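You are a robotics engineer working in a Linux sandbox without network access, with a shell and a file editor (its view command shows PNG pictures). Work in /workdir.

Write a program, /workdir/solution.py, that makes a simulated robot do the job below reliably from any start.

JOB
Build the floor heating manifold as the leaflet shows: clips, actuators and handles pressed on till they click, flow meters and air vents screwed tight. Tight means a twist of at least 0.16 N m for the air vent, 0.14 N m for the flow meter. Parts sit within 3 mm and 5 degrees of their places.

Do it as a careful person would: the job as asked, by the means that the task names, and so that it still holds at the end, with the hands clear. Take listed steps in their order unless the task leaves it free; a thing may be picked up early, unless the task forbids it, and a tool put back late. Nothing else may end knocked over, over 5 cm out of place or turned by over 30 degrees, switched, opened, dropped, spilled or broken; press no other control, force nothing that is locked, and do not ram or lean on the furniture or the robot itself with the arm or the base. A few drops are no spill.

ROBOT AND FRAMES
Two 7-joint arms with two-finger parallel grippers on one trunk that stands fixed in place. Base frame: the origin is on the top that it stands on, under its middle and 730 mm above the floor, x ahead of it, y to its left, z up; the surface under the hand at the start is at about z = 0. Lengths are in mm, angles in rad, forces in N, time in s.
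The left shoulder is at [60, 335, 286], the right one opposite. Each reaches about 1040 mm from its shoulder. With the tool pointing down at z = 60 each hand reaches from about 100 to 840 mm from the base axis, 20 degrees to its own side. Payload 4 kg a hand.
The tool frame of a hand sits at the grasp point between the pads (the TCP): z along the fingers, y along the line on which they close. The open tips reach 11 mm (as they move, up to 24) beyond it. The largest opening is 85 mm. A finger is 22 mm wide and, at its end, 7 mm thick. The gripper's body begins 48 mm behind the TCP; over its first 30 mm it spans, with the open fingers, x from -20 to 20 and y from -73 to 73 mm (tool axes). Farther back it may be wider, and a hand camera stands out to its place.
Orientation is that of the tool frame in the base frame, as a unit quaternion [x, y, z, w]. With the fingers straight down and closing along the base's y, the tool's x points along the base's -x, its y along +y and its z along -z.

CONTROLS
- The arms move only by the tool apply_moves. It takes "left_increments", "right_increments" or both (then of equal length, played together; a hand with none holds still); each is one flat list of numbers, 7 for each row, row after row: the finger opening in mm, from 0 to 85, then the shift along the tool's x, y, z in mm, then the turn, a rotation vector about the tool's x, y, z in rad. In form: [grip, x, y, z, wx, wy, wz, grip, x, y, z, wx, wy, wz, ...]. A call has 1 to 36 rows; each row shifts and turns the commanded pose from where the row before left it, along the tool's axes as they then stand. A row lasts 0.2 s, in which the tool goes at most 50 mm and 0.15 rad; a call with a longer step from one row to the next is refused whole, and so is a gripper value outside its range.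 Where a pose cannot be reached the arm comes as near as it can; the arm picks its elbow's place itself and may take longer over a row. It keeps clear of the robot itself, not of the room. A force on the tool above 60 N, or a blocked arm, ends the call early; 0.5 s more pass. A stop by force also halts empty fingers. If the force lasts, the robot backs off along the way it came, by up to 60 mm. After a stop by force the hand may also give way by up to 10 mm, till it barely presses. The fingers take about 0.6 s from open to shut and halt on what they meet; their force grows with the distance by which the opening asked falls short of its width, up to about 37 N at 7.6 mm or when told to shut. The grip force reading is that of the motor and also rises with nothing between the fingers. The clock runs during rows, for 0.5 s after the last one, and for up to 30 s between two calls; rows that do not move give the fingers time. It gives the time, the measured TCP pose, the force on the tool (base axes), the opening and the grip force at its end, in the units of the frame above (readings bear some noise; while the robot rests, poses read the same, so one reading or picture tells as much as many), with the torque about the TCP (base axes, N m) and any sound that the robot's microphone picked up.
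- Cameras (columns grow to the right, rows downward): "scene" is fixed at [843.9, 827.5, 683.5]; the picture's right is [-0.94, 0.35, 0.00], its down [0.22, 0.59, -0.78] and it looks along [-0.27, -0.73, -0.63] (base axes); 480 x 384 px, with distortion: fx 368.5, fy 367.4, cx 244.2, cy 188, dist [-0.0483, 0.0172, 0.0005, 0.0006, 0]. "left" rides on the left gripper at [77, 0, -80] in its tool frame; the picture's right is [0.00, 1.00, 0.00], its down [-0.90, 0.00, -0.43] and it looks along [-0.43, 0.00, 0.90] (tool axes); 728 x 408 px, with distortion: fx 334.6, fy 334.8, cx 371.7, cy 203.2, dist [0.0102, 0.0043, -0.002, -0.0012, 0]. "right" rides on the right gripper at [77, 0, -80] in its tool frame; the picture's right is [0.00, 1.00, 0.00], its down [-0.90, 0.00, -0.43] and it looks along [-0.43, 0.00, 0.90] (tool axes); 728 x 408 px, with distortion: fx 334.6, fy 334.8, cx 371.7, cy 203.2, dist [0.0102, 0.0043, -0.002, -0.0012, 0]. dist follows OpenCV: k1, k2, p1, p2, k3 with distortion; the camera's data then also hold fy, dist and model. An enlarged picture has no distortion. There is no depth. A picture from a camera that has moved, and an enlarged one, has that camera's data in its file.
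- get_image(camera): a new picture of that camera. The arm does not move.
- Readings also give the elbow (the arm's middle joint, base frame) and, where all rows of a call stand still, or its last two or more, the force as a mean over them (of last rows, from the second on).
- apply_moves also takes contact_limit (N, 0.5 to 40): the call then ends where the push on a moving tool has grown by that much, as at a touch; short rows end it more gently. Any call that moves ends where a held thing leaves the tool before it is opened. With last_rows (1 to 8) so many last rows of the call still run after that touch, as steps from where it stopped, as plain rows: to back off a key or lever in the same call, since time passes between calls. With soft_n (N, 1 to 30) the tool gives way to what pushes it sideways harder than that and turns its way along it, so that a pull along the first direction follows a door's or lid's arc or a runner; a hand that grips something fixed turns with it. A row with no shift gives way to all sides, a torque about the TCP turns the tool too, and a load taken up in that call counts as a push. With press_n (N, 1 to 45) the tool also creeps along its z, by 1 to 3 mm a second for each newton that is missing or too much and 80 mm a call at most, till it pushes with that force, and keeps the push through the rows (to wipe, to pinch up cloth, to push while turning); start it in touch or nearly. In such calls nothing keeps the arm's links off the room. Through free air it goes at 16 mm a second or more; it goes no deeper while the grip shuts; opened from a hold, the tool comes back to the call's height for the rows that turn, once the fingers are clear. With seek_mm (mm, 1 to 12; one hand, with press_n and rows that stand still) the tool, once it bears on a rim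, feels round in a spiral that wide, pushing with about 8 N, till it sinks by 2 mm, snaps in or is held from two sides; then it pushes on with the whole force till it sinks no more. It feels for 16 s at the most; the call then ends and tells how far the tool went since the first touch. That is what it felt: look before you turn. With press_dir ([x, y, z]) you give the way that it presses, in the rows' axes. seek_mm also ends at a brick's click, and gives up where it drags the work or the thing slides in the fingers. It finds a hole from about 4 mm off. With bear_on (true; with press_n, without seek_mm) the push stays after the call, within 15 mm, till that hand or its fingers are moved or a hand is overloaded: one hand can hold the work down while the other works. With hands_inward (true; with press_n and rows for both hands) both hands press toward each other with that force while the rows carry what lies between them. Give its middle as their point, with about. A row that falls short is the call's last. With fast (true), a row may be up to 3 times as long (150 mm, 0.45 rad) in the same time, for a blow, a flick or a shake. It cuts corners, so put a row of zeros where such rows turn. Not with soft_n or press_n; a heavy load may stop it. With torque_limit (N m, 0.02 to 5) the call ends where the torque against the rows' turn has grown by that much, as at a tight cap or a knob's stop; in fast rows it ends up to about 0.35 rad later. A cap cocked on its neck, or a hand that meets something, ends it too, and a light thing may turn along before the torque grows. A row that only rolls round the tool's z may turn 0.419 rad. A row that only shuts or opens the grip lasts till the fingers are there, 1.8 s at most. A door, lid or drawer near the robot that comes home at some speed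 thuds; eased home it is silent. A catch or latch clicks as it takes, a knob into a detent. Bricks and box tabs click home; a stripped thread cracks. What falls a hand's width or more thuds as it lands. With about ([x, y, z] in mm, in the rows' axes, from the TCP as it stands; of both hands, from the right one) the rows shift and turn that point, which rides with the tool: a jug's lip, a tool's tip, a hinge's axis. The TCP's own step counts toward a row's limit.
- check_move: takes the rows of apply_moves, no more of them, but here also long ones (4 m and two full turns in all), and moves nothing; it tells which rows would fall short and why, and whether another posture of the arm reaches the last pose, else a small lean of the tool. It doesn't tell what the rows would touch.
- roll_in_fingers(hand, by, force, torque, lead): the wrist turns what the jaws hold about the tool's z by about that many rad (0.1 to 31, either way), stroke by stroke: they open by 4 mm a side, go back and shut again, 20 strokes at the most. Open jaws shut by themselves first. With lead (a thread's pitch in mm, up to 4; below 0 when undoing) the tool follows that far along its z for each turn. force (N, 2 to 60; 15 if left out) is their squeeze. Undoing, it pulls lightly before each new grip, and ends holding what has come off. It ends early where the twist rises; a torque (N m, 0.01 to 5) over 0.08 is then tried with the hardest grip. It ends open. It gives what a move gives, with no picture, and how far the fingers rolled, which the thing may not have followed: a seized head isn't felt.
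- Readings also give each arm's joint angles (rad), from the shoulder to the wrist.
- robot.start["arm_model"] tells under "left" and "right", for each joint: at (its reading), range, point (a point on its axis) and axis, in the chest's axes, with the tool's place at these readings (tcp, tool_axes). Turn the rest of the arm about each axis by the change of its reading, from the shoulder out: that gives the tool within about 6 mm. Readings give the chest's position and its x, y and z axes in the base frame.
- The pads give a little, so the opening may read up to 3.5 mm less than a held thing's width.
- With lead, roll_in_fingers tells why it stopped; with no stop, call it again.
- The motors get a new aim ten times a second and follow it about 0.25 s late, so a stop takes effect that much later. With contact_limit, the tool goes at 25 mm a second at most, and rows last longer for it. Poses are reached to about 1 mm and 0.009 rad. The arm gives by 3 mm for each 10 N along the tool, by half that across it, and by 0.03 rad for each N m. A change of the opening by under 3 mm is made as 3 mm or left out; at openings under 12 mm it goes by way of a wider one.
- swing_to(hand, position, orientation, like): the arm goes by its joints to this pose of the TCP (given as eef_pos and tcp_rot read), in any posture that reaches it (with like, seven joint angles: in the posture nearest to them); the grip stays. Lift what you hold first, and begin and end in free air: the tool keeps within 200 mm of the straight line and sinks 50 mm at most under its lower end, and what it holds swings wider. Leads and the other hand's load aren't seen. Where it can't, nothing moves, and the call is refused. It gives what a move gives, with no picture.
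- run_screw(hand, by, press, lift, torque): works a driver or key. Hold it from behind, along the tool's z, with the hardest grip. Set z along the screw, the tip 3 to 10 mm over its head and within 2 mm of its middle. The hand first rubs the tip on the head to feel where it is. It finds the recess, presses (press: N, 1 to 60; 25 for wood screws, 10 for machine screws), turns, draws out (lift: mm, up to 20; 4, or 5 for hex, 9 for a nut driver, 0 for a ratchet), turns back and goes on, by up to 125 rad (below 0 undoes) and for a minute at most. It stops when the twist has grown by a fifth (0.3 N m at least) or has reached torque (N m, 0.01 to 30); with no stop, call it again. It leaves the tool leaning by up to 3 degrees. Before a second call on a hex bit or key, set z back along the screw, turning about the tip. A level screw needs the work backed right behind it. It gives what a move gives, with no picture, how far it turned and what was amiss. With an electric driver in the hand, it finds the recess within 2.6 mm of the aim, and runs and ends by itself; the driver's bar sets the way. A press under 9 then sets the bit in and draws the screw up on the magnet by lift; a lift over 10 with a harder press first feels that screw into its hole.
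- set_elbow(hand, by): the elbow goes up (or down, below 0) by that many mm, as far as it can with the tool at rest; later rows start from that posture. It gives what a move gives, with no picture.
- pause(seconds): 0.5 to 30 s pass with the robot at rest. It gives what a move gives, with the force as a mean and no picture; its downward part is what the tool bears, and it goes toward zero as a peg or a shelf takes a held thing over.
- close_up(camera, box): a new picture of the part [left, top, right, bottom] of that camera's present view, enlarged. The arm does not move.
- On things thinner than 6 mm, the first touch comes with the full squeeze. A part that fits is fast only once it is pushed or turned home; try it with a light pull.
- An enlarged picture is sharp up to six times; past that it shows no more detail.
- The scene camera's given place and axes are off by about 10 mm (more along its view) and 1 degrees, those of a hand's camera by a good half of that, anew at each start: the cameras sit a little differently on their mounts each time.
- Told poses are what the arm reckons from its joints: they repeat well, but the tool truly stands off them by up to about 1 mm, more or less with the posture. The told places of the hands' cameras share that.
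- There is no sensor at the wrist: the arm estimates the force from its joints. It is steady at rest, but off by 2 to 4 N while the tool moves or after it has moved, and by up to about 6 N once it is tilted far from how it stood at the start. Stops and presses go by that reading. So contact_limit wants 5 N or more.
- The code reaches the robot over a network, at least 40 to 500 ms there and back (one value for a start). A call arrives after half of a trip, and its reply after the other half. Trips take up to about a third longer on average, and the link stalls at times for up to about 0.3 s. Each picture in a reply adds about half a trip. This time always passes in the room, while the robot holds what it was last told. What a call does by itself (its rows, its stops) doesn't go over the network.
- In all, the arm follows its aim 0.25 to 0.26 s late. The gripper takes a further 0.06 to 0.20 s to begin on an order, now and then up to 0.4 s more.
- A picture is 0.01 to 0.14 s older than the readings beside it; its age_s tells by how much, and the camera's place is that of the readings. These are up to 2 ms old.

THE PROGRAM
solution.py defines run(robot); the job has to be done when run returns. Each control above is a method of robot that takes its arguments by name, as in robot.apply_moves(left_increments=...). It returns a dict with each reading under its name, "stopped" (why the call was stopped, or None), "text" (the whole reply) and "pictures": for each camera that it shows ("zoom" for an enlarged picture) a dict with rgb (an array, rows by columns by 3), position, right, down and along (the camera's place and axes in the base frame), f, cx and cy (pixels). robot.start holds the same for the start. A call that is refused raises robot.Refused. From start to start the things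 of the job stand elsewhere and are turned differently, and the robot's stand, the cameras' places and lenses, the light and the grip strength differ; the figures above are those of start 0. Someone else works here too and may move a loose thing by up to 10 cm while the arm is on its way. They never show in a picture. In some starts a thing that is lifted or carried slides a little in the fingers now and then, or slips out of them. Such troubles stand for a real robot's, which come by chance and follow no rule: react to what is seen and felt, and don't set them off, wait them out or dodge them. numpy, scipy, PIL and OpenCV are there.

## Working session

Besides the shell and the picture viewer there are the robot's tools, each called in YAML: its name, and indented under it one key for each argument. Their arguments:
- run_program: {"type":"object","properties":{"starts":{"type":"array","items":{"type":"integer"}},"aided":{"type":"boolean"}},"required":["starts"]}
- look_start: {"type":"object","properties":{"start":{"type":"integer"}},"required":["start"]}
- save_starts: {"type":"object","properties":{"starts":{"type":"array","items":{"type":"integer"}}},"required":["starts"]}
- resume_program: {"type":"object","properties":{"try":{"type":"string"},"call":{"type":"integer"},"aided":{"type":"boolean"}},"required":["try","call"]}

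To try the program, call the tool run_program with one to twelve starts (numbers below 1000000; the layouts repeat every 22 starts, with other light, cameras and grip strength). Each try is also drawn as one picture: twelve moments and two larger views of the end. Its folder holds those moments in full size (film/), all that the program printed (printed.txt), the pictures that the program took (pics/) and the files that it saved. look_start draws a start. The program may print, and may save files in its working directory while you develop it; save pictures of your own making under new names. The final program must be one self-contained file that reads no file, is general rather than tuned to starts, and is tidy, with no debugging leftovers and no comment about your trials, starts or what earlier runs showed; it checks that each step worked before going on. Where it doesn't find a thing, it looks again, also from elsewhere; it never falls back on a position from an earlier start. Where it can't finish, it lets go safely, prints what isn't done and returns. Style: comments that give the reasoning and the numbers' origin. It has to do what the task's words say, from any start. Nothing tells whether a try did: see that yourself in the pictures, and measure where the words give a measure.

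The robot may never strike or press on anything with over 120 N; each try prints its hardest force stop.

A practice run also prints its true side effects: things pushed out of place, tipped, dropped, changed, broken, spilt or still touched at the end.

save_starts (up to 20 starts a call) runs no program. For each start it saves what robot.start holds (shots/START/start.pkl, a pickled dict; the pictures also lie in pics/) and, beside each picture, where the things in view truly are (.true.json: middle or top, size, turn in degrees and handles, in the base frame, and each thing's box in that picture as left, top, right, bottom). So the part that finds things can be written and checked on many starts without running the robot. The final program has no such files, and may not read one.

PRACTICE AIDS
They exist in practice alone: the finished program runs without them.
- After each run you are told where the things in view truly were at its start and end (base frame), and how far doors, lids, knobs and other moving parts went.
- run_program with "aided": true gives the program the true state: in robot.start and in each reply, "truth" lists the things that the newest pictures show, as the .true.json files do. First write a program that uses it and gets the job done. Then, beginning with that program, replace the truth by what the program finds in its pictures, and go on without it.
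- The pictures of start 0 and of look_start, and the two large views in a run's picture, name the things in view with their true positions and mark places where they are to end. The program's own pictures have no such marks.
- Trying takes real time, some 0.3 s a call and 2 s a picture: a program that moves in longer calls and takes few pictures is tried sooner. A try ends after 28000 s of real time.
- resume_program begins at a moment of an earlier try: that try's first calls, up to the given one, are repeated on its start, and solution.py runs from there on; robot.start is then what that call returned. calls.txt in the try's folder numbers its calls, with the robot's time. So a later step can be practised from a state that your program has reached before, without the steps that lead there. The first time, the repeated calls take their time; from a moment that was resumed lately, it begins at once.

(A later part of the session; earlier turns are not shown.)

View /workdir/v/m1.png

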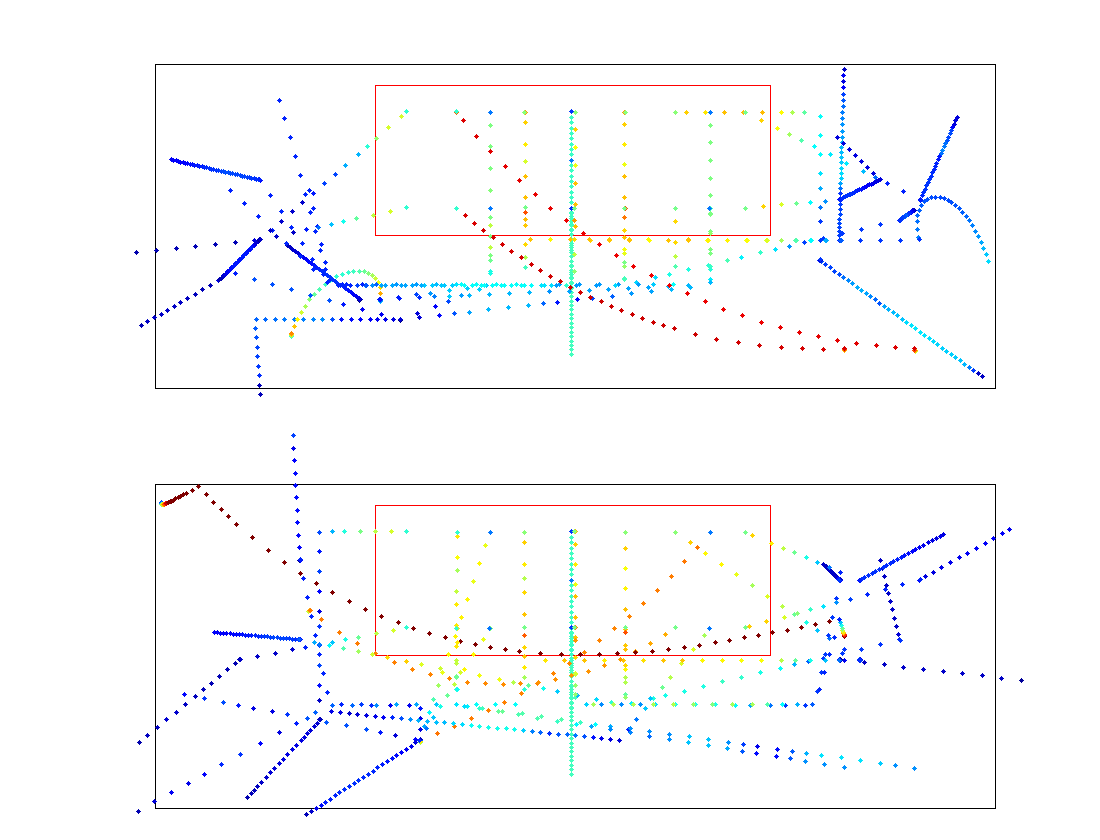

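```bash
cd /workdir && wc -l dev/*.py && ls runs | tail -30
```

```text
     9 dev/00_head.py
   139 dev/10_geom.py
   171 dev/20_parts.py
   337 dev/30_vision.py
   199 dev/35_find.py
    79 dev/40_room.py
   272 dev/45_arm.py
   206 dev/50_plan.py
   586 dev/60_job.py
   122 dev/90_dev.py
    51 dev/ba.py
    57 dev/ba2.py
    85 dev/base0.py
    10 dev/c1.py
    13 dev/c2.py
    12 dev/d1.py
    26 dev/d2.py
    23 dev/d3.py
    23 dev/d4.py
    82 dev/dimfit.py
     6 dev/e1.py
    22 dev/e2.py
     5 dev/ed.py
    21 dev/orth.py
    20 dev/st1.py
    39 dev/t0.py
    11 dev/t1.py
    12 dev/t10.py
    13 dev/t11.py
    15 dev/t12.py
    23 dev/t13.py
     6 dev/t14.py
    16 dev/t15.py
    18 dev/t16.py
    42 dev/t17.py
     8 dev/t18.py
     5 dev/t2.py
    21 dev/t3.py
    11 dev/t4.py
    36 dev/t5.py
    17 dev/t6.py
     8 dev/t6b.py
    10 dev/t7.py
    11 dev/t8.py
    29 dev/t9.py
    53 dev/v0.py
    33 dev/x0.py
    25 dev/x1.py
  3038 total
019_start3
019_start4
019_start5
019_start6
019_start7
019_start8
019_start9
020_start10
020_start11
020_start12
020_start13
020_start14
020_start15
020_start16
020_start17
020_start18
020_start19
021_start11
022_start11
023_start11
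024_start10
024_start11
024_start12
024_start13
024_start14
024_start15
024_start16
024_start17
024_start18
024_start19
```

```bash
cd /workdir && cat dev/00_head.py dev/10_geom.py dev/20_parts.py
```

```text
import contextlib
import dataclasses
import functools
import itertools

import cv2
import numpy as np
from scipy.spatial import ConvexHull, cKDTree
from scipy.spatial.transform import Rotation
# ---------------------------------------------------------------------------------------------
# Frames and solids.  Lengths are in mm, poses are 4 x 4 matrices.
# ---------------------------------------------------------------------------------------------

X, Y, Z = np.eye(3)


def unit(v):
    v = np.asarray(v, float)
    return v / np.linalg.norm(v, axis=-1, keepdims=True)


def wrap(angle):
    return (angle + np.pi) % (2 * np.pi) - np.pi


def pose(p=(0, 0, 0), R=np.eye(3)):
    T = np.eye(4)
    T[:3, :3], T[:3, 3] = R, p
    return T


def shift(x=0.0, y=0.0, z=0.0):
    return pose((x, y, z))


def raised(T, height):
    return shift(z=height) @ T


def turn(axis, angle=1.0):
    return pose(R=cv2.Rodrigues(np.asarray(axis, float) * angle)[0])


def nudge(x):
    """The pose of a shift x[:3] and a rotation vector x[3:]."""
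    return pose(x[:3], turn(x[3:6])[:3, :3])


def inv(T):
    return pose(-T[:3, :3].T @ T[:3, 3], T[:3, :3].T)


def apply(T, points):
    return np.asarray(points, float) @ T[:3, :3].T + T[:3, 3]


def rotvec(T):
    return Rotation.from_matrix(T[:3, :3]).as_rotvec()


def yaw_of(T):
    return np.arctan2(T[1, 0], T[0, 0])


def angle_between(a, b):
    return np.arccos(np.clip(unit(a) @ unit(b), -1, 1))


def tip_onto(a, b):
    """The shortest turn that takes direction a to direction b."""
    axis = np.cross(a, b)
    if np.linalg.norm(axis) < 1e-9:
        axis = np.cross(a, [0.3, 0.5, 0.8])
    return turn(unit(axis), angle_between(a, b))


def polyline(corners, least=0):
    """Evenly spaced points along straight lines through some corners: at most 5 mm apart, and at least so many."""
    marks = np.cumsum([0, *np.linalg.norm(np.diff(corners, axis=0), axis=1) + 1e-6])
    along = np.linspace(0, marks[-1], int(max(marks[-1] / 5, least)) + 2)
    return np.column_stack([np.interp(along, marks, coordinate) for coordinate in np.transpose(corners)])


def box(xs, ys, zs, edge=0.0):
    """Corner points of a box whose edges are rounded with the radius edge."""
    lo, hi = np.sort([xs, ys, zs], axis=1).T
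    signs = np.array(list(itertools.product((-1, 1), repeat=3)))
    corners = (lo + hi) / 2 + signs * ((hi - lo) / 2 - edge)
    if not edge:
        return corners
    octant = unit([v for v in itertools.product((0, 1), repeat=3) if any(v)])
    return (corners[:, None] + edge * signs[:, None] * octant).reshape(-1, 3)


def lathe(profile, at=(0, 0), sides=24, phase=0.0):
    """Corner points of a solid turned about an upright axis; profile is a list of (radius, z)."""
    a = phase + np.arange(sides) * 2 * np.pi / sides
    return np.array([(at[0] + r * np.cos(t), at[1] + r * np.sin(t), z) for r, z in profile for t in a])


def hexagon(across_flats, zs, at=(0, 0), phase=np.pi / 6):
    return lathe([(across_flats / np.sqrt(3), z) for z in zs], at, 6, phase)


class Shape:
    """A union of convex solids, each given as (colour, corner points).

    A solid of colour None hides things and takes up room, but its outline isn't looked for.
    """

    def __init__(self, solids):
        self.solids = solids
        self.colours = [colour for colour, _ in solids]
        self.corners = np.vstack([points for _, points in solids])
        self.first_corner = np.cumsum([0] + [len(points) for _, points in solids])
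        faces = [np.unique(ConvexHull(points).equations.round(5), axis=0) for _, points in solids]
        self.faces = np.vstack(faces).astype(np.float32)
        self.first_face = np.cumsum([0] + [len(f) for f in faces])[:-1]
        self.middle = (self.corners.min(0) + self.corners.max(0)) / 2
        self.radius = np.linalg.norm(self.corners - self.middle, axis=1).max()

    def cast(self, origin, rays):
        """For each ray, the multiple of it at which it meets the shape (inf: never) and the solid."""
        slope = rays.astype(np.float32) @ self.faces[:, :3].T
        slope[slope == 0] = 1e-9
        t = -(self.faces @ np.append(origin, 1).astype(np.float32)) / slope
        enter = np.maximum.reduceat(np.where(slope < 0, t, -np.inf), self.first_face, axis=1)
        leave = np.minimum.reduceat(np.where(slope > 0, t, np.inf), self.first_face, axis=1)
        enter[(enter > leave) | (enter < 0)] = np.inf
        return enter.min(1), np.where(np.isfinite(enter.min(1)), enter.argmin(1), -1)

    def gap(self, points):
        """Distance from points to the shape: below 0 inside, and a little short near corners."""
        d = points.astype(np.float32) @ self.faces[:, :3].T + self.faces[:, 3]
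        return np.maximum.reduceat(d, self.first_face, axis=1).min(1)

    def skin(self):
        """Points all over the surface: about 2 mm apart on a small part, more on a large one."""
        found, step = [], max(2.0, self.radius / 45)
        for _, corners in self.solids:
            for triangle in corners[ConvexHull(corners).simplices]:
                lengths = np.linalg.norm(triangle - np.roll(triangle, 1, axis=0), axis=1)
                a, b, c = np.roll(triangle, -(lengths.argmin() + 1), axis=0)
                s, t = np.meshgrid(*(np.linspace(0, 1, int(length / step) + 2) for length in (lengths.max(), lengths.min())))
                found.append(a + s.reshape(-1, 1) * (b - a + t.reshape(-1, 1) * (c - b)))
        found = np.vstack([self.corners] + found)
        return found[np.unique((found / step).round(), axis=0, return_index=True)[1]]
# ---------------------------------------------------------------------------------------------
# The kit.  Sizes were measured in enlarged pictures, to about 0.2 mm.  Each part's frame has its
# origin in the middle of its underside and z up, as it sits in the finished manifold.  The kit's
# frame lies on the table under the plate's middle: x toward the air vents, y toward the flow bar.
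# ---------------------------------------------------------------------------------------------

MAT_TOP, PLATE_TOP = 15.0, 19.0
MAT = (-445, 395), (-228, 96)
MANIFOLD = (-225, 170), (-75, 75)
BAR_Y = {'red': 48.0, 'blue': -48.0}  # the plate's stripes and saddles
BAR_ON_RESTS, BAR_IN_SADDLES = 66.0, 77.0  # height of a bar's top face
TUBE = shift(z=-15)  # the middle of a bar's tube, which is 30 mm square
SADDLE_X, PORTS_X, VENT_X, POCKET_X, SPINDLE_X = 110.0, (75, 25, -25, -75), 145.0, -143.0, -193.1


class Kind:
    """A sort of part: its shape, the turns that leave it looking the same, and how to hold it.

    A pinch is (line on which the pads close, width, two corners of the patch midway between them).
    hold is the grip from above that fits it: (height of the TCP, width along its y, opening for it).
    sides are the directions that can point up while it lies at rest.
    """

    def __init__(self, name, colour, solids, fold=1, pinches=(), hold=None, sides=()):
        self.name, self.colour, self.shape, self.fold = name, colour, Shape(solids), fold
        self.hold, self.sides = hold, np.array(sides)
        self.pinches = [(line, width, np.array(list(itertools.product(*(np.arange(a, b + 0.1, 2) for a, b in zip(*patch))))))
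                        for line, width, *patch in pinches]


ROUND = 0  # the fold of a part that looks the same at any turn about its z


def round_pinches(width, low, high):
    return [(turn(Z, a)[:3, 0], width, (0, 0, low), (0, 0, high)) for a in np.radians(np.arange(0, 180, 15))]


def end_pinch(length):
    return [(Z, length, (-3, -3, length / 2), (3, 3, length / 2))]


def round_sides(slope):
    return [(turn(Z, a) @ turn(Y, slope))[:3, 0] for a in np.radians(np.arange(0, 360, 15))]


def make_plate():
    solids = [('grey', box((-150, 150), (-82, 82), (-4, 0))), ('brass', box((-147.3, -123.3), (-12, 12), (0, 0.1)))]
    for colour, y in BAR_Y.items():
        solids.append((colour, box((-80, 80), (y - 6, y + 6), (0, 0.1))))
        for x in (-SADDLE_X, SADDLE_X):
            solids.append(('dark', box((x - 9, x + 9), (y - 19.6, y + 19.6), (0, 28), 0.6)))
            solids += [('dark', box((x - 9, x + 9), (y + s * 15.7, y + s * 19.6), (27, 46), 0.6)) for s in (-1, 1)]
    return Kind('plate', 'grey', solids)


def make_bar(name, colour):
    """A bar's origin is in the middle of its top face; the outlets hang under the ports."""
    def along_x(points):
        return points[:, [2, 0, 1]]

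    solids = [('grey', box(xs, (-15, 15), (-30, 0), 3)) for xs in ((-160, -50), (-60, 60), (50, 160))]
    solids += [(colour, box((x - 8, x + 8), (-10, 10), (0, 0.1))) for x in (-50, 0, 50)]
    for x in PORTS_X:
        solids += [('brass', hexagon(22.7, (0, 4), (x, 0))), (None, lathe([(13, -48), (13, -30)], (x, 0), 8))]
        solids.append((None, lathe([(5.9, 4), (5.9, 12)], (x, 0), 12)) if colour == 'red' else
                      ('blue', lathe([(10.55, 4), (10.55, 10.8), (9, 13.8)], (x, 0))))
    solids += [('brass', hexagon(20, (0, 4), (VENT_X, 0))), (None, lathe([(4.85, 4), (4.85, 14.5)], (VENT_X, 0), 12)),
               ('brass', hexagon(14.7, (0, 20), (POCKET_X, 0))), ('dark', hexagon(6.4, (20, 20.1), (POCKET_X, 0))),
               ('brass', box((SPINDLE_X - 3.9, SPINDLE_X + 3.9), (-3.9, 3.9), (6, 15))),
               ('brass', lathe([(7.5, -5), (7.5, 6)], (SPINDLE_X, 0), 16)),
               (None, along_x(lathe([(14.5, -217), (14.5, -160)], (0, -15), 12)))]
    return Kind(name, colour, solids)


def make_handle(colour):
    wings = [(colour, box((s * 8, s * 26), (-3.9, 3.9), (4, 24), 3)) for s in (-1, 1)]
    return Kind(colour + ' handle', colour, [(colour, box((-8.5, 8.5), (-8.5, 8.5), (0, 16), 1))] + wings, 2,
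                [(X, 52, (0, -1, 7), (0, 1, 21)), (Y, 17, (-7, 0, 1), (7, 0, 15)), (Z, 16, (-7, -7, 8), (7, 7, 8)),
                 (Y, 7.8, (-23, 0, 7), (-15, 0, 21)), (Y, 7.8, (15, 0, 7), (23, 0, 21)),
                 (Z, 20, (-23, -1, 14), (-15, 1, 14)), (Z, 20, (15, -1, 14), (23, 1, 14))],
                (28, 17, 35), (Y, -Y))


def make_thermometer(colour):
    return Kind(colour + ' thermometer', colour,
                [(colour, lathe([(19, 20), (19, 30.8), (17.8, 32)], sides=32)),
                 ('white', lathe([(16, 31), (16, 32.1)], sides=32)), (None, lathe([(3, 0), (3, 20)], sides=8))],
                ROUND, round_pinches(38, 20, 30) + round_pinches(6, 1, 19), (43, 38, 54))


PLATE = make_plate()
BARS = {'red': make_bar('flow bar', 'red'), 'blue': make_bar('return bar', 'blue')}
HANDLES = {colour: make_handle(colour) for colour in BAR_Y}
THERMOMETERS = {colour: make_thermometer(colour) for colour in BAR_Y}
CLIP = Kind('clip', 'dark',
            [('dark', box((-9, 9), (-24, 24), (22.3, 28), 0.7))]
            + [('dark', box((-9, 9), (s * 20.5, s * 24), (0, 22.8), 0.7)) for s in (-1, 1)], 2,
            [(Y, 48, (-8, 0, 1), (8, 0, 27)), (Z, 5.7, (-8, -14, 25.2), (8, 14, 25.2))]
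            + [(X, 18, (0, y - 10, 23), (0, y + 10, 27)) for y in (-13, 0, 13)]
            + [(X, 18, (0, y - 1, 7), (0, y + 1, 27)) for y in (-22.2, 22.2)]
            + [(Y, 3.5, (-8, y, 1), (8, y, 15)) for y in (-22.2, 22.2)],
            (28, 48, 64), (X, -X))
METER = Kind('flow meter', 'red',
             [('red', lathe([(12.5, 0), (12.5, 19)])), ('glass', lathe([(8, 19), (8, 55), (7, 56)]))],
             ROUND, round_pinches(25, 1, 18) + round_pinches(16, 24, 54) + end_pinch(56), (47, 16, 34), round_sides(0.12))
VENT = Kind('air vent', 'brass',
            [('brass', lathe([(12.4, 11), (15, 13.4), (15, 36.8), (14, 38.3), (5, 42.7)])),
             ('brass', hexagon(22, (0, 11.5))), ('grey', lathe([(4.8, 42), (4.8, 49), (3.8, 50)], sides=12))],
            ROUND, round_pinches(30, 14, 36) + end_pinch(50), (42, 30, 46), round_sides(0))
ACTUATOR = Kind('actuator', 'white',
                [('white', lathe([(18, 11.2), (19, 12.7), (19, 42.5), (15, 46.5), (9, 47)], sides=32)),
                 ('grey', lathe([(17, 0), (17, 11.2)], sides=32)), ('blue', lathe([(8.8, 46.5), (8.8, 50)]))],
                ROUND, round_pinches(38, 13, 42) + end_pinch(50), (42, 38, 54), round_sides(0))
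LOOSE = {CLIP: 4, METER: 4, VENT: 2, ACTUATOR: 4, **dict.fromkeys([*HANDLES.values(), *THERMOMETERS.values()], 1)}

# What stands about the kit: the plate's wooden stops, the bars' rests and the thermometers' rack.
WOODWORK = Kind('woodwork', None,
                [(None, box((s * 152, s * 164), (-30, 30), (15, 23))) for s in (-1, 1)]
                + [(None, box((x - 15, x + 15), (s * 84, s * 92), (15, 23))) for x in (-127, 0, 127) for s in (-1, 1)]
                + [(None, box((x - 10, x + 10), (y - 24, y + 24), (15, 48))) for x in (-100, 100) for y in (-128.5, -194.5)]
                + [(None, box((215, 345), (-200, -177), (15, 40)))])
# An A3 sheet that leans back by 30 degrees on its foot; the origin is under the middle of its lower edge.
LEAFLET = Kind('leaflet', None, [(None, np.array([(x, y, z) for x in (-210, 210) for y, z in ((0, 0), (0, 6), (152, 264), (152, 0))], float))])
SHEET, SHEET_SLOPE = ((-210, 0, 0), (210, 305, 0)), np.pi / 3  # its face's corners in its own plane
# The robot's mast and its arms' pedestals, in the base frame.
TRUNK = Kind('trunk', None, [(None, lathe([(48, 0), (48, top)], at, 12)) for at, top in (((35, 0), 600), ((60, 335), 330), ((60, -335), 330))])


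class Thing:
    """A part at a pose in the base frame."""

    def __init__(self, kind, T):
        self.kind, self.T, self.quality = kind, T, 0.0
        self.checked = False  # whether its pose is known well enough to take it

    @property
    def middle(self):
        return apply(self.T, self.kind.shape.middle)

    @property
    def tilt(self):
        return angle_between(self.T[:3, 2], Z)


# The gripper, as boxes (lowest corner, highest corner) in the tool's frame.  The fingers swing on
# links of 57.15 mm, so that their tips come forward as they close.

def tip_of(opening):
    return np.sqrt(57.15 ** 2 - (37.6 - (85 - opening) / 2) ** 2) - 32


def finger_boxes(opening):
    h, tip = opening / 2, tip_of(opening)
    steps = [(11, h, h + 7, 0), (8, h, h + 13, 7), (11, h, h + 20, 22), (14, h, h + 32, 34)]
    one = [((-x, y0, tip - 45), (x, y1, tip - back)) for x, y0, y1, back in steps]
    one.append(((-20, h, -48), (20, max(h + 32, 64), tip - 39)))
    one = np.array(one, float)
    return np.vstack([one, np.sort(one * [1, -1, 1], axis=1)])


HAND_BOXES = np.array([((-20, -73, -80), (20, 73, -48)),  # knuckles
                       ((-40, -45, -130), (40, 45, -76)),  # motor
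                       ((-59, -25, -122), (-37, 25, -78)),  # cable box
                       ((38, -22, -130), (101, 22, -76)),  # camera and its bracket
                       ((-46, -46, -160), (86, 46, -128)),  # flange
                       ((-47, -47, -350), (47, 47, -160))], float)  # wrist


def box_corners(boxes):
    ends = np.array(list(itertools.product((0, 1), repeat=3)))
    return boxes[:, ends, np.arange(3)]
```

```bash
cd /workdir && cat dev/30_vision.py
```

```text
# ---------------------------------------------------------------------------------------------
# Seeing.  A part is found in two stages: poses are tried at random till its surface falls on
# pixels of its colours in every view, then its outline is fitted to the edges in those views.
# ---------------------------------------------------------------------------------------------

class Camera:
    """A hand's camera: where it sits on the tool, and how it renders the mat's brown."""

    TOLD = pose((77, 0, -80), np.array([[0, 1, 0], [-0.9033, 0, -0.429], [-0.429, 0, 0.9033]]).T)

    def __init__(self):
        self.mount = self.TOLD.copy()
        self.mat = np.array([0.22, -0.2, 4.2])


def ramp(x, zero, one):
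    return np.clip((x - zero) / (one - zero), 0, 1)


def sample(image, pixels):
    flat = pixels.reshape(-1, 1, 2).astype(np.float32)
    parts = [cv2.remap(image, flat[i:i + 32000], None, cv2.INTER_LINEAR, borderMode=cv2.BORDER_REPLICATE)
             for i in range(0, len(flat), 32000)]
    return np.concatenate(parts).reshape(pixels.shape[:-1] + image.shape[2:])


COLOURS = ('red', 'blue', 'brass', 'grey', 'dark', 'white', 'glass')


def distance_to(mask):
    return cv2.distanceTransform(1 - mask.astype(np.uint8), cv2.DIST_L2, 3).clip(0, 1000)


class View:
    """One picture of a hand's camera, rid of its distortion."""

    def __init__(self, picture, camera, tcp, opening, distance=None):
        # The camera's axes are told more finely than the tool's, so they give the tool's turn too.
        axes = np.array([picture['right'], picture['down'], picture['along']]).T
        self.tool = pose(tcp, Rotation.from_matrix(axes @ Camera.TOLD[:3, :3].T).as_matrix())
        self.camera, self.opening = camera, opening
        self.f, self.centre = picture['f'], np.array([picture['cx'], picture['cy']])
        self.rgba = cv2.cvtColor(picture['rgb'], cv2.COLOR_RGB2RGBA)
        if 'dist' in picture:
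            lenses = [np.array([[self.f, 0, picture['cx']], [0, fy, picture['cy']], [0, 0, 1]]) for fy in (picture['fy'], self.f)]
            self.rgba = cv2.undistort(self.rgba, lenses[0], np.array(picture['dist']), None, lenses[1])
        self.scale = self.f / (distance or max(self.pose[2, 3] - 30, 80))  # pixels for a mm on what it shows, at most

    def forget(self):
        """Drops what was worked out from the picture, to free memory or after a new calibration."""
        for name in ('log', 'open', 'colours', 'misses', 'edges'):
            vars(self).pop(name, None)

    @property
    def pose(self):
        return self.tool @ self.camera.mount

    def pixels(self, in_camera):
        return self.centre + self.f * in_camera[..., :2] / np.maximum(in_camera[..., 2:], 1)

    def project(self, points):
        return self.pixels(apply(inv(self.pose), points))

    def sees(self, points):
        return sample(self.open, self.project(points)) > 0

    def open(self):
        """1 where the picture shows the room: not at its border, nor behind the fingers."""
        shown = self.rgba[..., 3] // 255
        for corners in box_corners(finger_boxes(self.opening)):
            hull = cv2.convexHull(self.pixels(apply(inv(self.camera.mount), corners)).astype(np.int32))
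            cv2.fillConvexPoly(shown, hull, 0)
        return cv2.erode(shown, np.ones((7, 7)), borderValue=0)

    def log(self):
        return np.log(cv2.GaussianBlur(self.rgba[..., :3].astype(np.float32), (0, 0), 0.8) + 15)

    def tints(self):
        """Redness, blueness and brightness as logarithms, in which shade changes only the last."""
        r, g, b = cv2.split(np.log(np.exp(self.log) - 11))
        return np.dstack([r - g, b - g, (r + g + b) / 3])

    def colours(self):
        """How much each pixel looks like each of COLOURS, from 0 to 255, judged against the mat."""
        a, b, y = cv2.split(self.tints() - self.camera.mat.astype(np.float32))
        # Grey things are cooler than the mat and the wood; shade is a little warmer than light.
        grey = ramp(b - a - 0.22 * np.minimum(y, 0), 0.11, 0.24) * ramp(b - a, 0.85, 0.65) * ramp(a, 0.2, 0.08)
        brass = ramp(b, -0.2, -0.38) * ramp(a - 0.3 * y + 0.2 * b, 0.45, 0.25)
        brass = cv2.morphologyEx(brass, cv2.MORPH_CLOSE, np.ones((2 * int(4 * self.scale) + 1,) * 2))  # over the glints
        likeness = (ramp(a + 0.3 * b, 0.12, 0.35), ramp(b - a, 0.55, 0.8), brass, grey, grey * ramp(y, 0.2, -0.1),
                    grey * ramp(y, 0.1, 0.4), grey * ramp(y, -0.25, 0.05))
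        return np.array([(255 * image).astype(np.uint8) for image in likeness])

    def misses(self):
        """For each colour, by how many pixels each pixel misses the rim of a patch of it.

        A miss to the inside counts less, since patches run together.  It is -1 where the picture can't
        tell: where it is hidden, and on expanses of that colour wider than any part, such as the floor.
        """
        maps = []
        for colour in self.colours:
            patches = (cv2.medianBlur((colour > 127).astype(np.uint8), 3) & self.open) > 0
            inside = distance_to(~patches & (self.open > 0))
            expanse = patches & (distance_to(patches & (inside > 34 * self.scale)) < 37 * self.scale)
            miss = np.where(patches, 0.4 * inside, distance_to(patches & ~expanse))
            maps.append(np.where(expanse | (self.open == 0), -1, miss))
        return np.array(maps, np.float16)

    def edges(self):
        """For eight directions, how surely an edge that runs that way passes within a mm or two."""
        gx, gy = (cv2.Sobel(self.log, -1, *order, scale=0.25) for order in ((1, 0), (0, 1)))
        xx, xy, yy = (gx * gx).sum(2), (gx * gy).sum(2), (gy * gy).sum(2)
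        runs, strength = np.arctan2(2 * xy, xx - yy) + np.pi, (xx + yy) / (xx + yy + (0.1 / max(self.scale, 1) ** 0.5) ** 2)
        near = np.ones((2 * int(self.scale + 0.5) + 1,) * 2)
        return np.array([cv2.GaussianBlur(cv2.dilate(strength * ramp(np.cos(runs - k * np.pi / 4), 0.4, 0.9), near), (0, 0), self.scale)
                         for k in range(8)], np.float16)


def outline(shape, C, spacing):
    """Points on the visible edges between the colours of a shape whose pose in a camera's frame is C.

    Gives them in the shape's frame, spacing mm apart, with their outward normals in the picture, the
    colour within, and whether the room lies beyond.
    """
    in_camera = apply(C, shape.corners)
    colours = np.array([COLOURS.index(c) if c else -1 for c in shape.colours] + [-1])
    drawn = (colours[:-1] >= 0) & (np.minimum.reduceat(in_camera[:, 2], shape.first_corner[:-1]) > 40)
    if not drawn.any():
        return None
    depth = in_camera[:, 2].clip(40).mean()
    corners, found = depth * in_camera[:, :2] / in_camera[:, 2:].clip(40), []
    for k in np.flatnonzero(drawn):
        first = shape.first_corner[k]
        a = first + cv2.convexHull(corners[first:shape.first_corner[k + 1]].astype(np.float32), returnPoints=False)[:, 0]
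        b = np.roll(a, -1)
        sides = corners[b] - corners[a]
        lengths = np.linalg.norm(sides, axis=1)
        along = np.arange(spacing / 2, lengths.sum(), spacing)
        i = np.searchsorted(np.cumsum(lengths), along)
        left = ((np.cumsum(lengths)[i] - along) / lengths[i])[:, None]
        found.append((shape.corners[a[i]] * left + shape.corners[b[i]] * (1 - left),
                      sides[i, ::-1] * [1, -1] / lengths[i, None], np.full(len(i), k)))
    points, normals, solids = map(np.concatenate, zip(*found))
    q, back = apply(C, points), inv(C)
    within, beyond = (shape.cast(back[:3, 3], (q + d * np.pad(normals, ((0, 0), (0, 1)))) @ back[:3, :3].T)[1] for d in (-0.4, 0.9))
    keep = (within == solids) & (colours[beyond] != colours[solids])
    return [a[keep] for a in (points, normals, colours[solids], beyond < 0)]


@functools.lru_cache(None)
def sketches(kind, sights=300):
    """A part's outline as seen from all round: sight lines, and for each points, tangents and colours."""
    z = np.linspace(-1, 1, 2 * sights + 1)[1::2]
    a = np.arange(sights) * np.pi * (3 - np.sqrt(5))
    lines, drawn = np.column_stack([np.sqrt(1 - z * z) * np.cos(a), np.sqrt(1 - z * z) * np.sin(a), z]), []
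    for line in lines:
        C = shift(z=300) @ tip_onto(line, Z) @ shift(*-kind.shape.middle)
        points, normals, colours, _ = outline(kind.shape, C, min(kind.shape.radius / 12, 5))
        i = np.linspace(0, len(points) - 1, 36 if kind in LOOSE else 100).astype(int)
        drawn.append((points[i], (normals[i, ::-1] * [-1, 1]) @ C[:2, :3], colours[i]))
    points, tangents, colours = map(np.array, zip(*drawn))
    return lines.astype(np.float32), points.astype(np.float32), tangents.astype(np.float32), colours


def edge_strength(view, points, tangents):
    """For bits of line in the camera's frame: how well edges bear them out, whether they show, and where."""
    runs = tangents[..., :2] * points[..., 2:] - points[..., :2] * tangents[..., 2:]
    way = np.round(np.arctan2(runs[..., 1], runs[..., 0]) * (8 / np.pi)).astype(int) % 8
    u, v = np.moveaxis((view.pixels(points) + 0.5).clip(0, np.array(view.open.shape[::-1]) - 1).astype(int), -1, 0)
    return view.edges[way, v, u].astype(np.float32), view.open[v, u], (v, u)


def mismatch(kind, poses, views, reach):
    """For each pose, how badly the part's outline misses its colours, and the edges; both from 0 to 1."""
    lines, points, tangents, colours = sketches(kind)
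    total = np.zeros((2, len(poses)))
    for view in views:
        C = (inv(view.pose) @ poses).astype(np.float32)
        R, t = C[:, :3, :3].transpose(0, 2, 1), C[:, None, :3, 3]
        sight = ((kind.shape.middle.astype(np.float32) @ R + t[:, 0])[:, None] @ C[:, :3, :3])[:, 0]
        i = (sight @ lines.T).argmax(1)
        q = points[i] @ R + t
        strength, shown, (v, u) = edge_strength(view, q, tangents[i] @ R)
        miss = view.misses[colours[i], v, u].astype(np.float32)
        total[0] += np.where(miss < 0, 0.3, np.minimum(miss * q[..., 2] / view.f / reach, 1)).mean(1)
        total[1] += np.where(shown, 1 - strength, 0.6).mean(1)
    return total / len(views)


def edge_offsets(view, pixels, normals, within, apart, spread):
    """How far along its normal each point is from the likeliest edge, and how good that edge is.

    A good edge is strong and near, and has the part's colour on its inner side and, where the part
    stands apart from the room, not on its outer side.
    """
    steps = np.arange(-int(2.5 * spread) - 3, int(2.5 * spread) + 4)
    line = pixels[:, None] + steps[:, None] * normals[:, None]
    profile = sum(sample(view.log, line + t * normals[:, None, ::-1] * [1, -1]) for t in (-1.2, 0, 1.2)) / 3
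    slope = np.linalg.norm(profile[:, 2:] - profile[:, :-2], axis=2)
    before, here, after = slope[:, :-2], slope[:, 1:-1], slope[:, 2:]
    offsets = steps[2:-2] + np.clip(0.5 * (before - after) / np.minimum(before - 2 * here + after, -1e-6), -1, 1)
    own = np.zeros(line.shape[:2])
    for colour in set(within):
        own[within == colour] = sample(view.colours[colour], line[within == colour]) / 255
    worth = ((here >= before) & (here > after)) * here ** 2 / (here ** 2 + 0.06 ** 2) * (0.3 + 0.7 * own[:, :-4])
    worth *= np.exp(-0.5 * (offsets / spread) ** 2)
    worth *= 1 - 0.5 * own[:, 4:] * apart[:, None]
    best = np.arange(len(pixels)), worth.argmax(1)
    return offsets[best], worth[best]


ANY_POSE = np.array([20, 20, 20, 0.5, 0.5, 0.5])
LEVEL = np.array([20, 20, 0.3, 0.003, 0.003, 0.5])


def fit(thing, views, spreads=(2.5, 1.8, 1.2, 0.8, 0.6, 0.5), doubt=ANY_POSE, others=(), calibrate=False):
    """Moves a thing till its outline lies on the pictures' edges; gives the share of it that does.

    Edges are looked for within each of the spreads (mm) in turn.  doubt says how far the given pose
    may be off along and about the base's axes; others may hide the thing.  With calibrate, the
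    camera's mount is fitted too.  Each view may also be off by the 0.3 mm of the arm's reckoning.
    """
    shape, moved, slips = thing.kind.shape, np.zeros(12 + 2 * len(views)), np.zeros((len(views), 2))
    prior = 1 / np.concatenate([doubt, np.array([10, 10, 10, 0.02, 0.02, 0.02]) * (1 if calibrate else 1e-5),
                                np.full(slips.size, 0.3)]) ** 2
    share = 0.0
    for spread in spreads:
        rows, errors, weights, worths = [], [], [], []
        for k, view in enumerate(views):
            eye = view.pose @ shift(*slips[k])
            C = inv(eye) @ thing.T
            scale = view.f / max(apply(C, shape.middle)[2], 20)
            edges = outline(shape, C, np.clip(shape.radius / 18, 3 / scale, 10 / scale))
            if edges is None:
                continue
            points, normals, within, apart = edges
            P, q = apply(thing.T, points), apply(C, points)
            pixels = view.pixels(q)
            shown = sample(view.open, pixels) > 0
            for other in others:
                back = inv(other.T)
                shown &= other.kind.shape.cast(apply(back, eye[:3, 3]), (P - eye[:3, 3]) @ back[:3, :3].T)[0] > 0.99
            offsets, worth = edge_offsets(view, pixels, normals, within, apart, max(0.9, spread * scale))
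            across = np.column_stack([normals, -(normals * q[:, :2]).sum(1) / q[:, 2]])
            in_base = across @ eye[:3, :3].T
            row = np.zeros((len(P), len(moved)))
            row[:, :12] = np.hstack([in_base, np.cross(P - thing.middle, in_base), -across, -np.cross(q, across)])
            row[:, 12 + 2 * k:14 + 2 * k] = -across[:, :2]
            rows.append(row[shown])
            errors.append((offsets * q[:, 2] / view.f)[shown])
            weights.append((worth / max(spread, 0.9 / scale) ** 2)[shown])
            worths.append(worth[shown])
        if sum(map(len, rows)) < 12:
            return 0.0
        A, b, w = np.vstack(rows), np.concatenate(errors), np.concatenate(weights)
        step = np.zeros(len(moved))
        for _ in range(3):
            robust = w / (1 + ((b - A @ step) / (0.3 + spread / 2)) ** 2)
            step = np.linalg.solve(A.T @ (A * robust[:, None]) + np.diag(prior), A.T @ (robust * b) - prior * moved)
        moved += step
        middle = shift(*thing.middle)
        thing.T = middle @ nudge(step) @ inv(middle) @ thing.T
        slips += step[12:].reshape(-1, 2)
        if calibrate:
            views[0].camera.mount = views[0].camera.mount @ nudge(step[6:12])
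        share = np.concatenate(worths).mean()
    return share


def level_poses(points, yaws):
    poses = np.tile(np.eye(4), (len(yaws), 1, 1))
    poses[:, :3, :3], poses[:, :3, 3] = Rotation.from_rotvec(np.outer(yaws, Z)).as_matrix(), points
    return poses


def on_level(view, pixels, z):
    """Where the sight lines through those pixels meet the height z."""
    rays = np.column_stack([(pixels - view.centre) / view.f, np.ones(len(pixels))]) @ view.pose[:3, :3].T
    return view.pose[:3, 3] + rays * (z - view.pose[2, 3]) / np.minimum(rays[:, 2:], -0.05)


def find_plate(view):
    """The plate, by its red and blue stripes, each brighter in its colour than both its flanks."""
    a, b, _ = cv2.split(view.tints())
    warmth = cv2.GaussianBlur(a - b, (0, 0), 1.0)
    lines = np.array([[(x, y + flank, 0) for x in np.linspace(-92, 92, 17)] for y in BAR_Y.values() for flank in (0, -15, 15)])

    def contrast(poses):
        pixels = view.project(lines.reshape(-1, 3) @ poses[:, :3, :3].transpose(0, 2, 1) + poses[:, None, :3, 3])
        w = sample(warmth, pixels).reshape(len(poses), 6, -1)
        shown = sample(view.open, pixels).reshape(len(poses), 6, -1)[:, ::3]
        both = np.stack([w[:, 0] - w[:, 1:3].max(1), w[:, 4:].min(1) - w[:, 3]], axis=1).clip(-0.2, 0.5) * shown
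        both[..., [0, -1]] *= -1  # the stripes end at 80 mm from the middle
        return both.mean(2).min(1)

    rows, columns = np.nonzero((warmth - cv2.blur(warmth, (31, 31)) < -0.3)[::3, ::3] & (view.open[::3, ::3] > 0))
    if not len(rows):
        return None
    rng = np.random.default_rng(0)
    blue = on_level(view, 3.0 * np.column_stack([columns, rows]), PLATE_TOP)
    poses = level_poses(blue[rng.integers(len(blue), size=20000)], rng.uniform(-np.pi, np.pi, 20000)) @ shift(y=-BAR_Y['blue'])
    for size in (6, 4, 2, 1):
        best = poses[np.argsort(-contrast(poses))[:30]]
        steps = level_poses(rng.normal(0, size, (40, 3)) * [2, 1, 0], rng.normal(0, size / 100, 40))
        poses = np.concatenate([best, (best[:, None] @ steps).reshape(-1, 4, 4)])
    scores = contrast(poses)
    return Thing(PLATE, poses[scores.argmax()]) if scores.max() > 0.2 else None


def learn_mat(views, plate):
    """Takes the mat's colour from either side of the plate; the median passes over the parts there."""
    points = apply(plate.T, [(s * x, y, MAT_TOP - PLATE_TOP) for s in (-1, 1) for x in range(180, 380, 12) for y in range(-200, 80, 12)])
    views[0].camera.mat = np.median(np.vstack([sample(v.tints(), v.project(points))[v.sees(points)] for v in views]), axis=0)
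    for view in views:
        view.forget()


def calibrate(views, plates):
    """Fits a camera's mount from views of the plate with the hand turned different ways.

    plates are what each view shows by itself.  They differ by the mount's sideways error, which
    turns with the hand; once that is out, the edges give the rest.
    """
    camera = views[0].camera
    A = np.vstack([np.hstack([np.eye(2), -view.tool[:2, :2]]) for view in views])
    x, y, forward, sideways = np.linalg.lstsq(A, np.concatenate([p.T[:2, 3] for p in plates]), rcond=None)[0]
    camera.mount = shift(forward, sideways) @ camera.mount
    plate = Thing(PLATE, pose((x, y, PLATE_TOP), plates[0].T[:3, :3]))
    learn_mat(views, plate)
    share = fit(plate, views, (5, 4, 3, 3, 2, 2, 1.5, 1, 0.8, 0.6, 0.5), LEVEL, calibrate=True)
    learn_mat(views, plate)
    return plate, share
```

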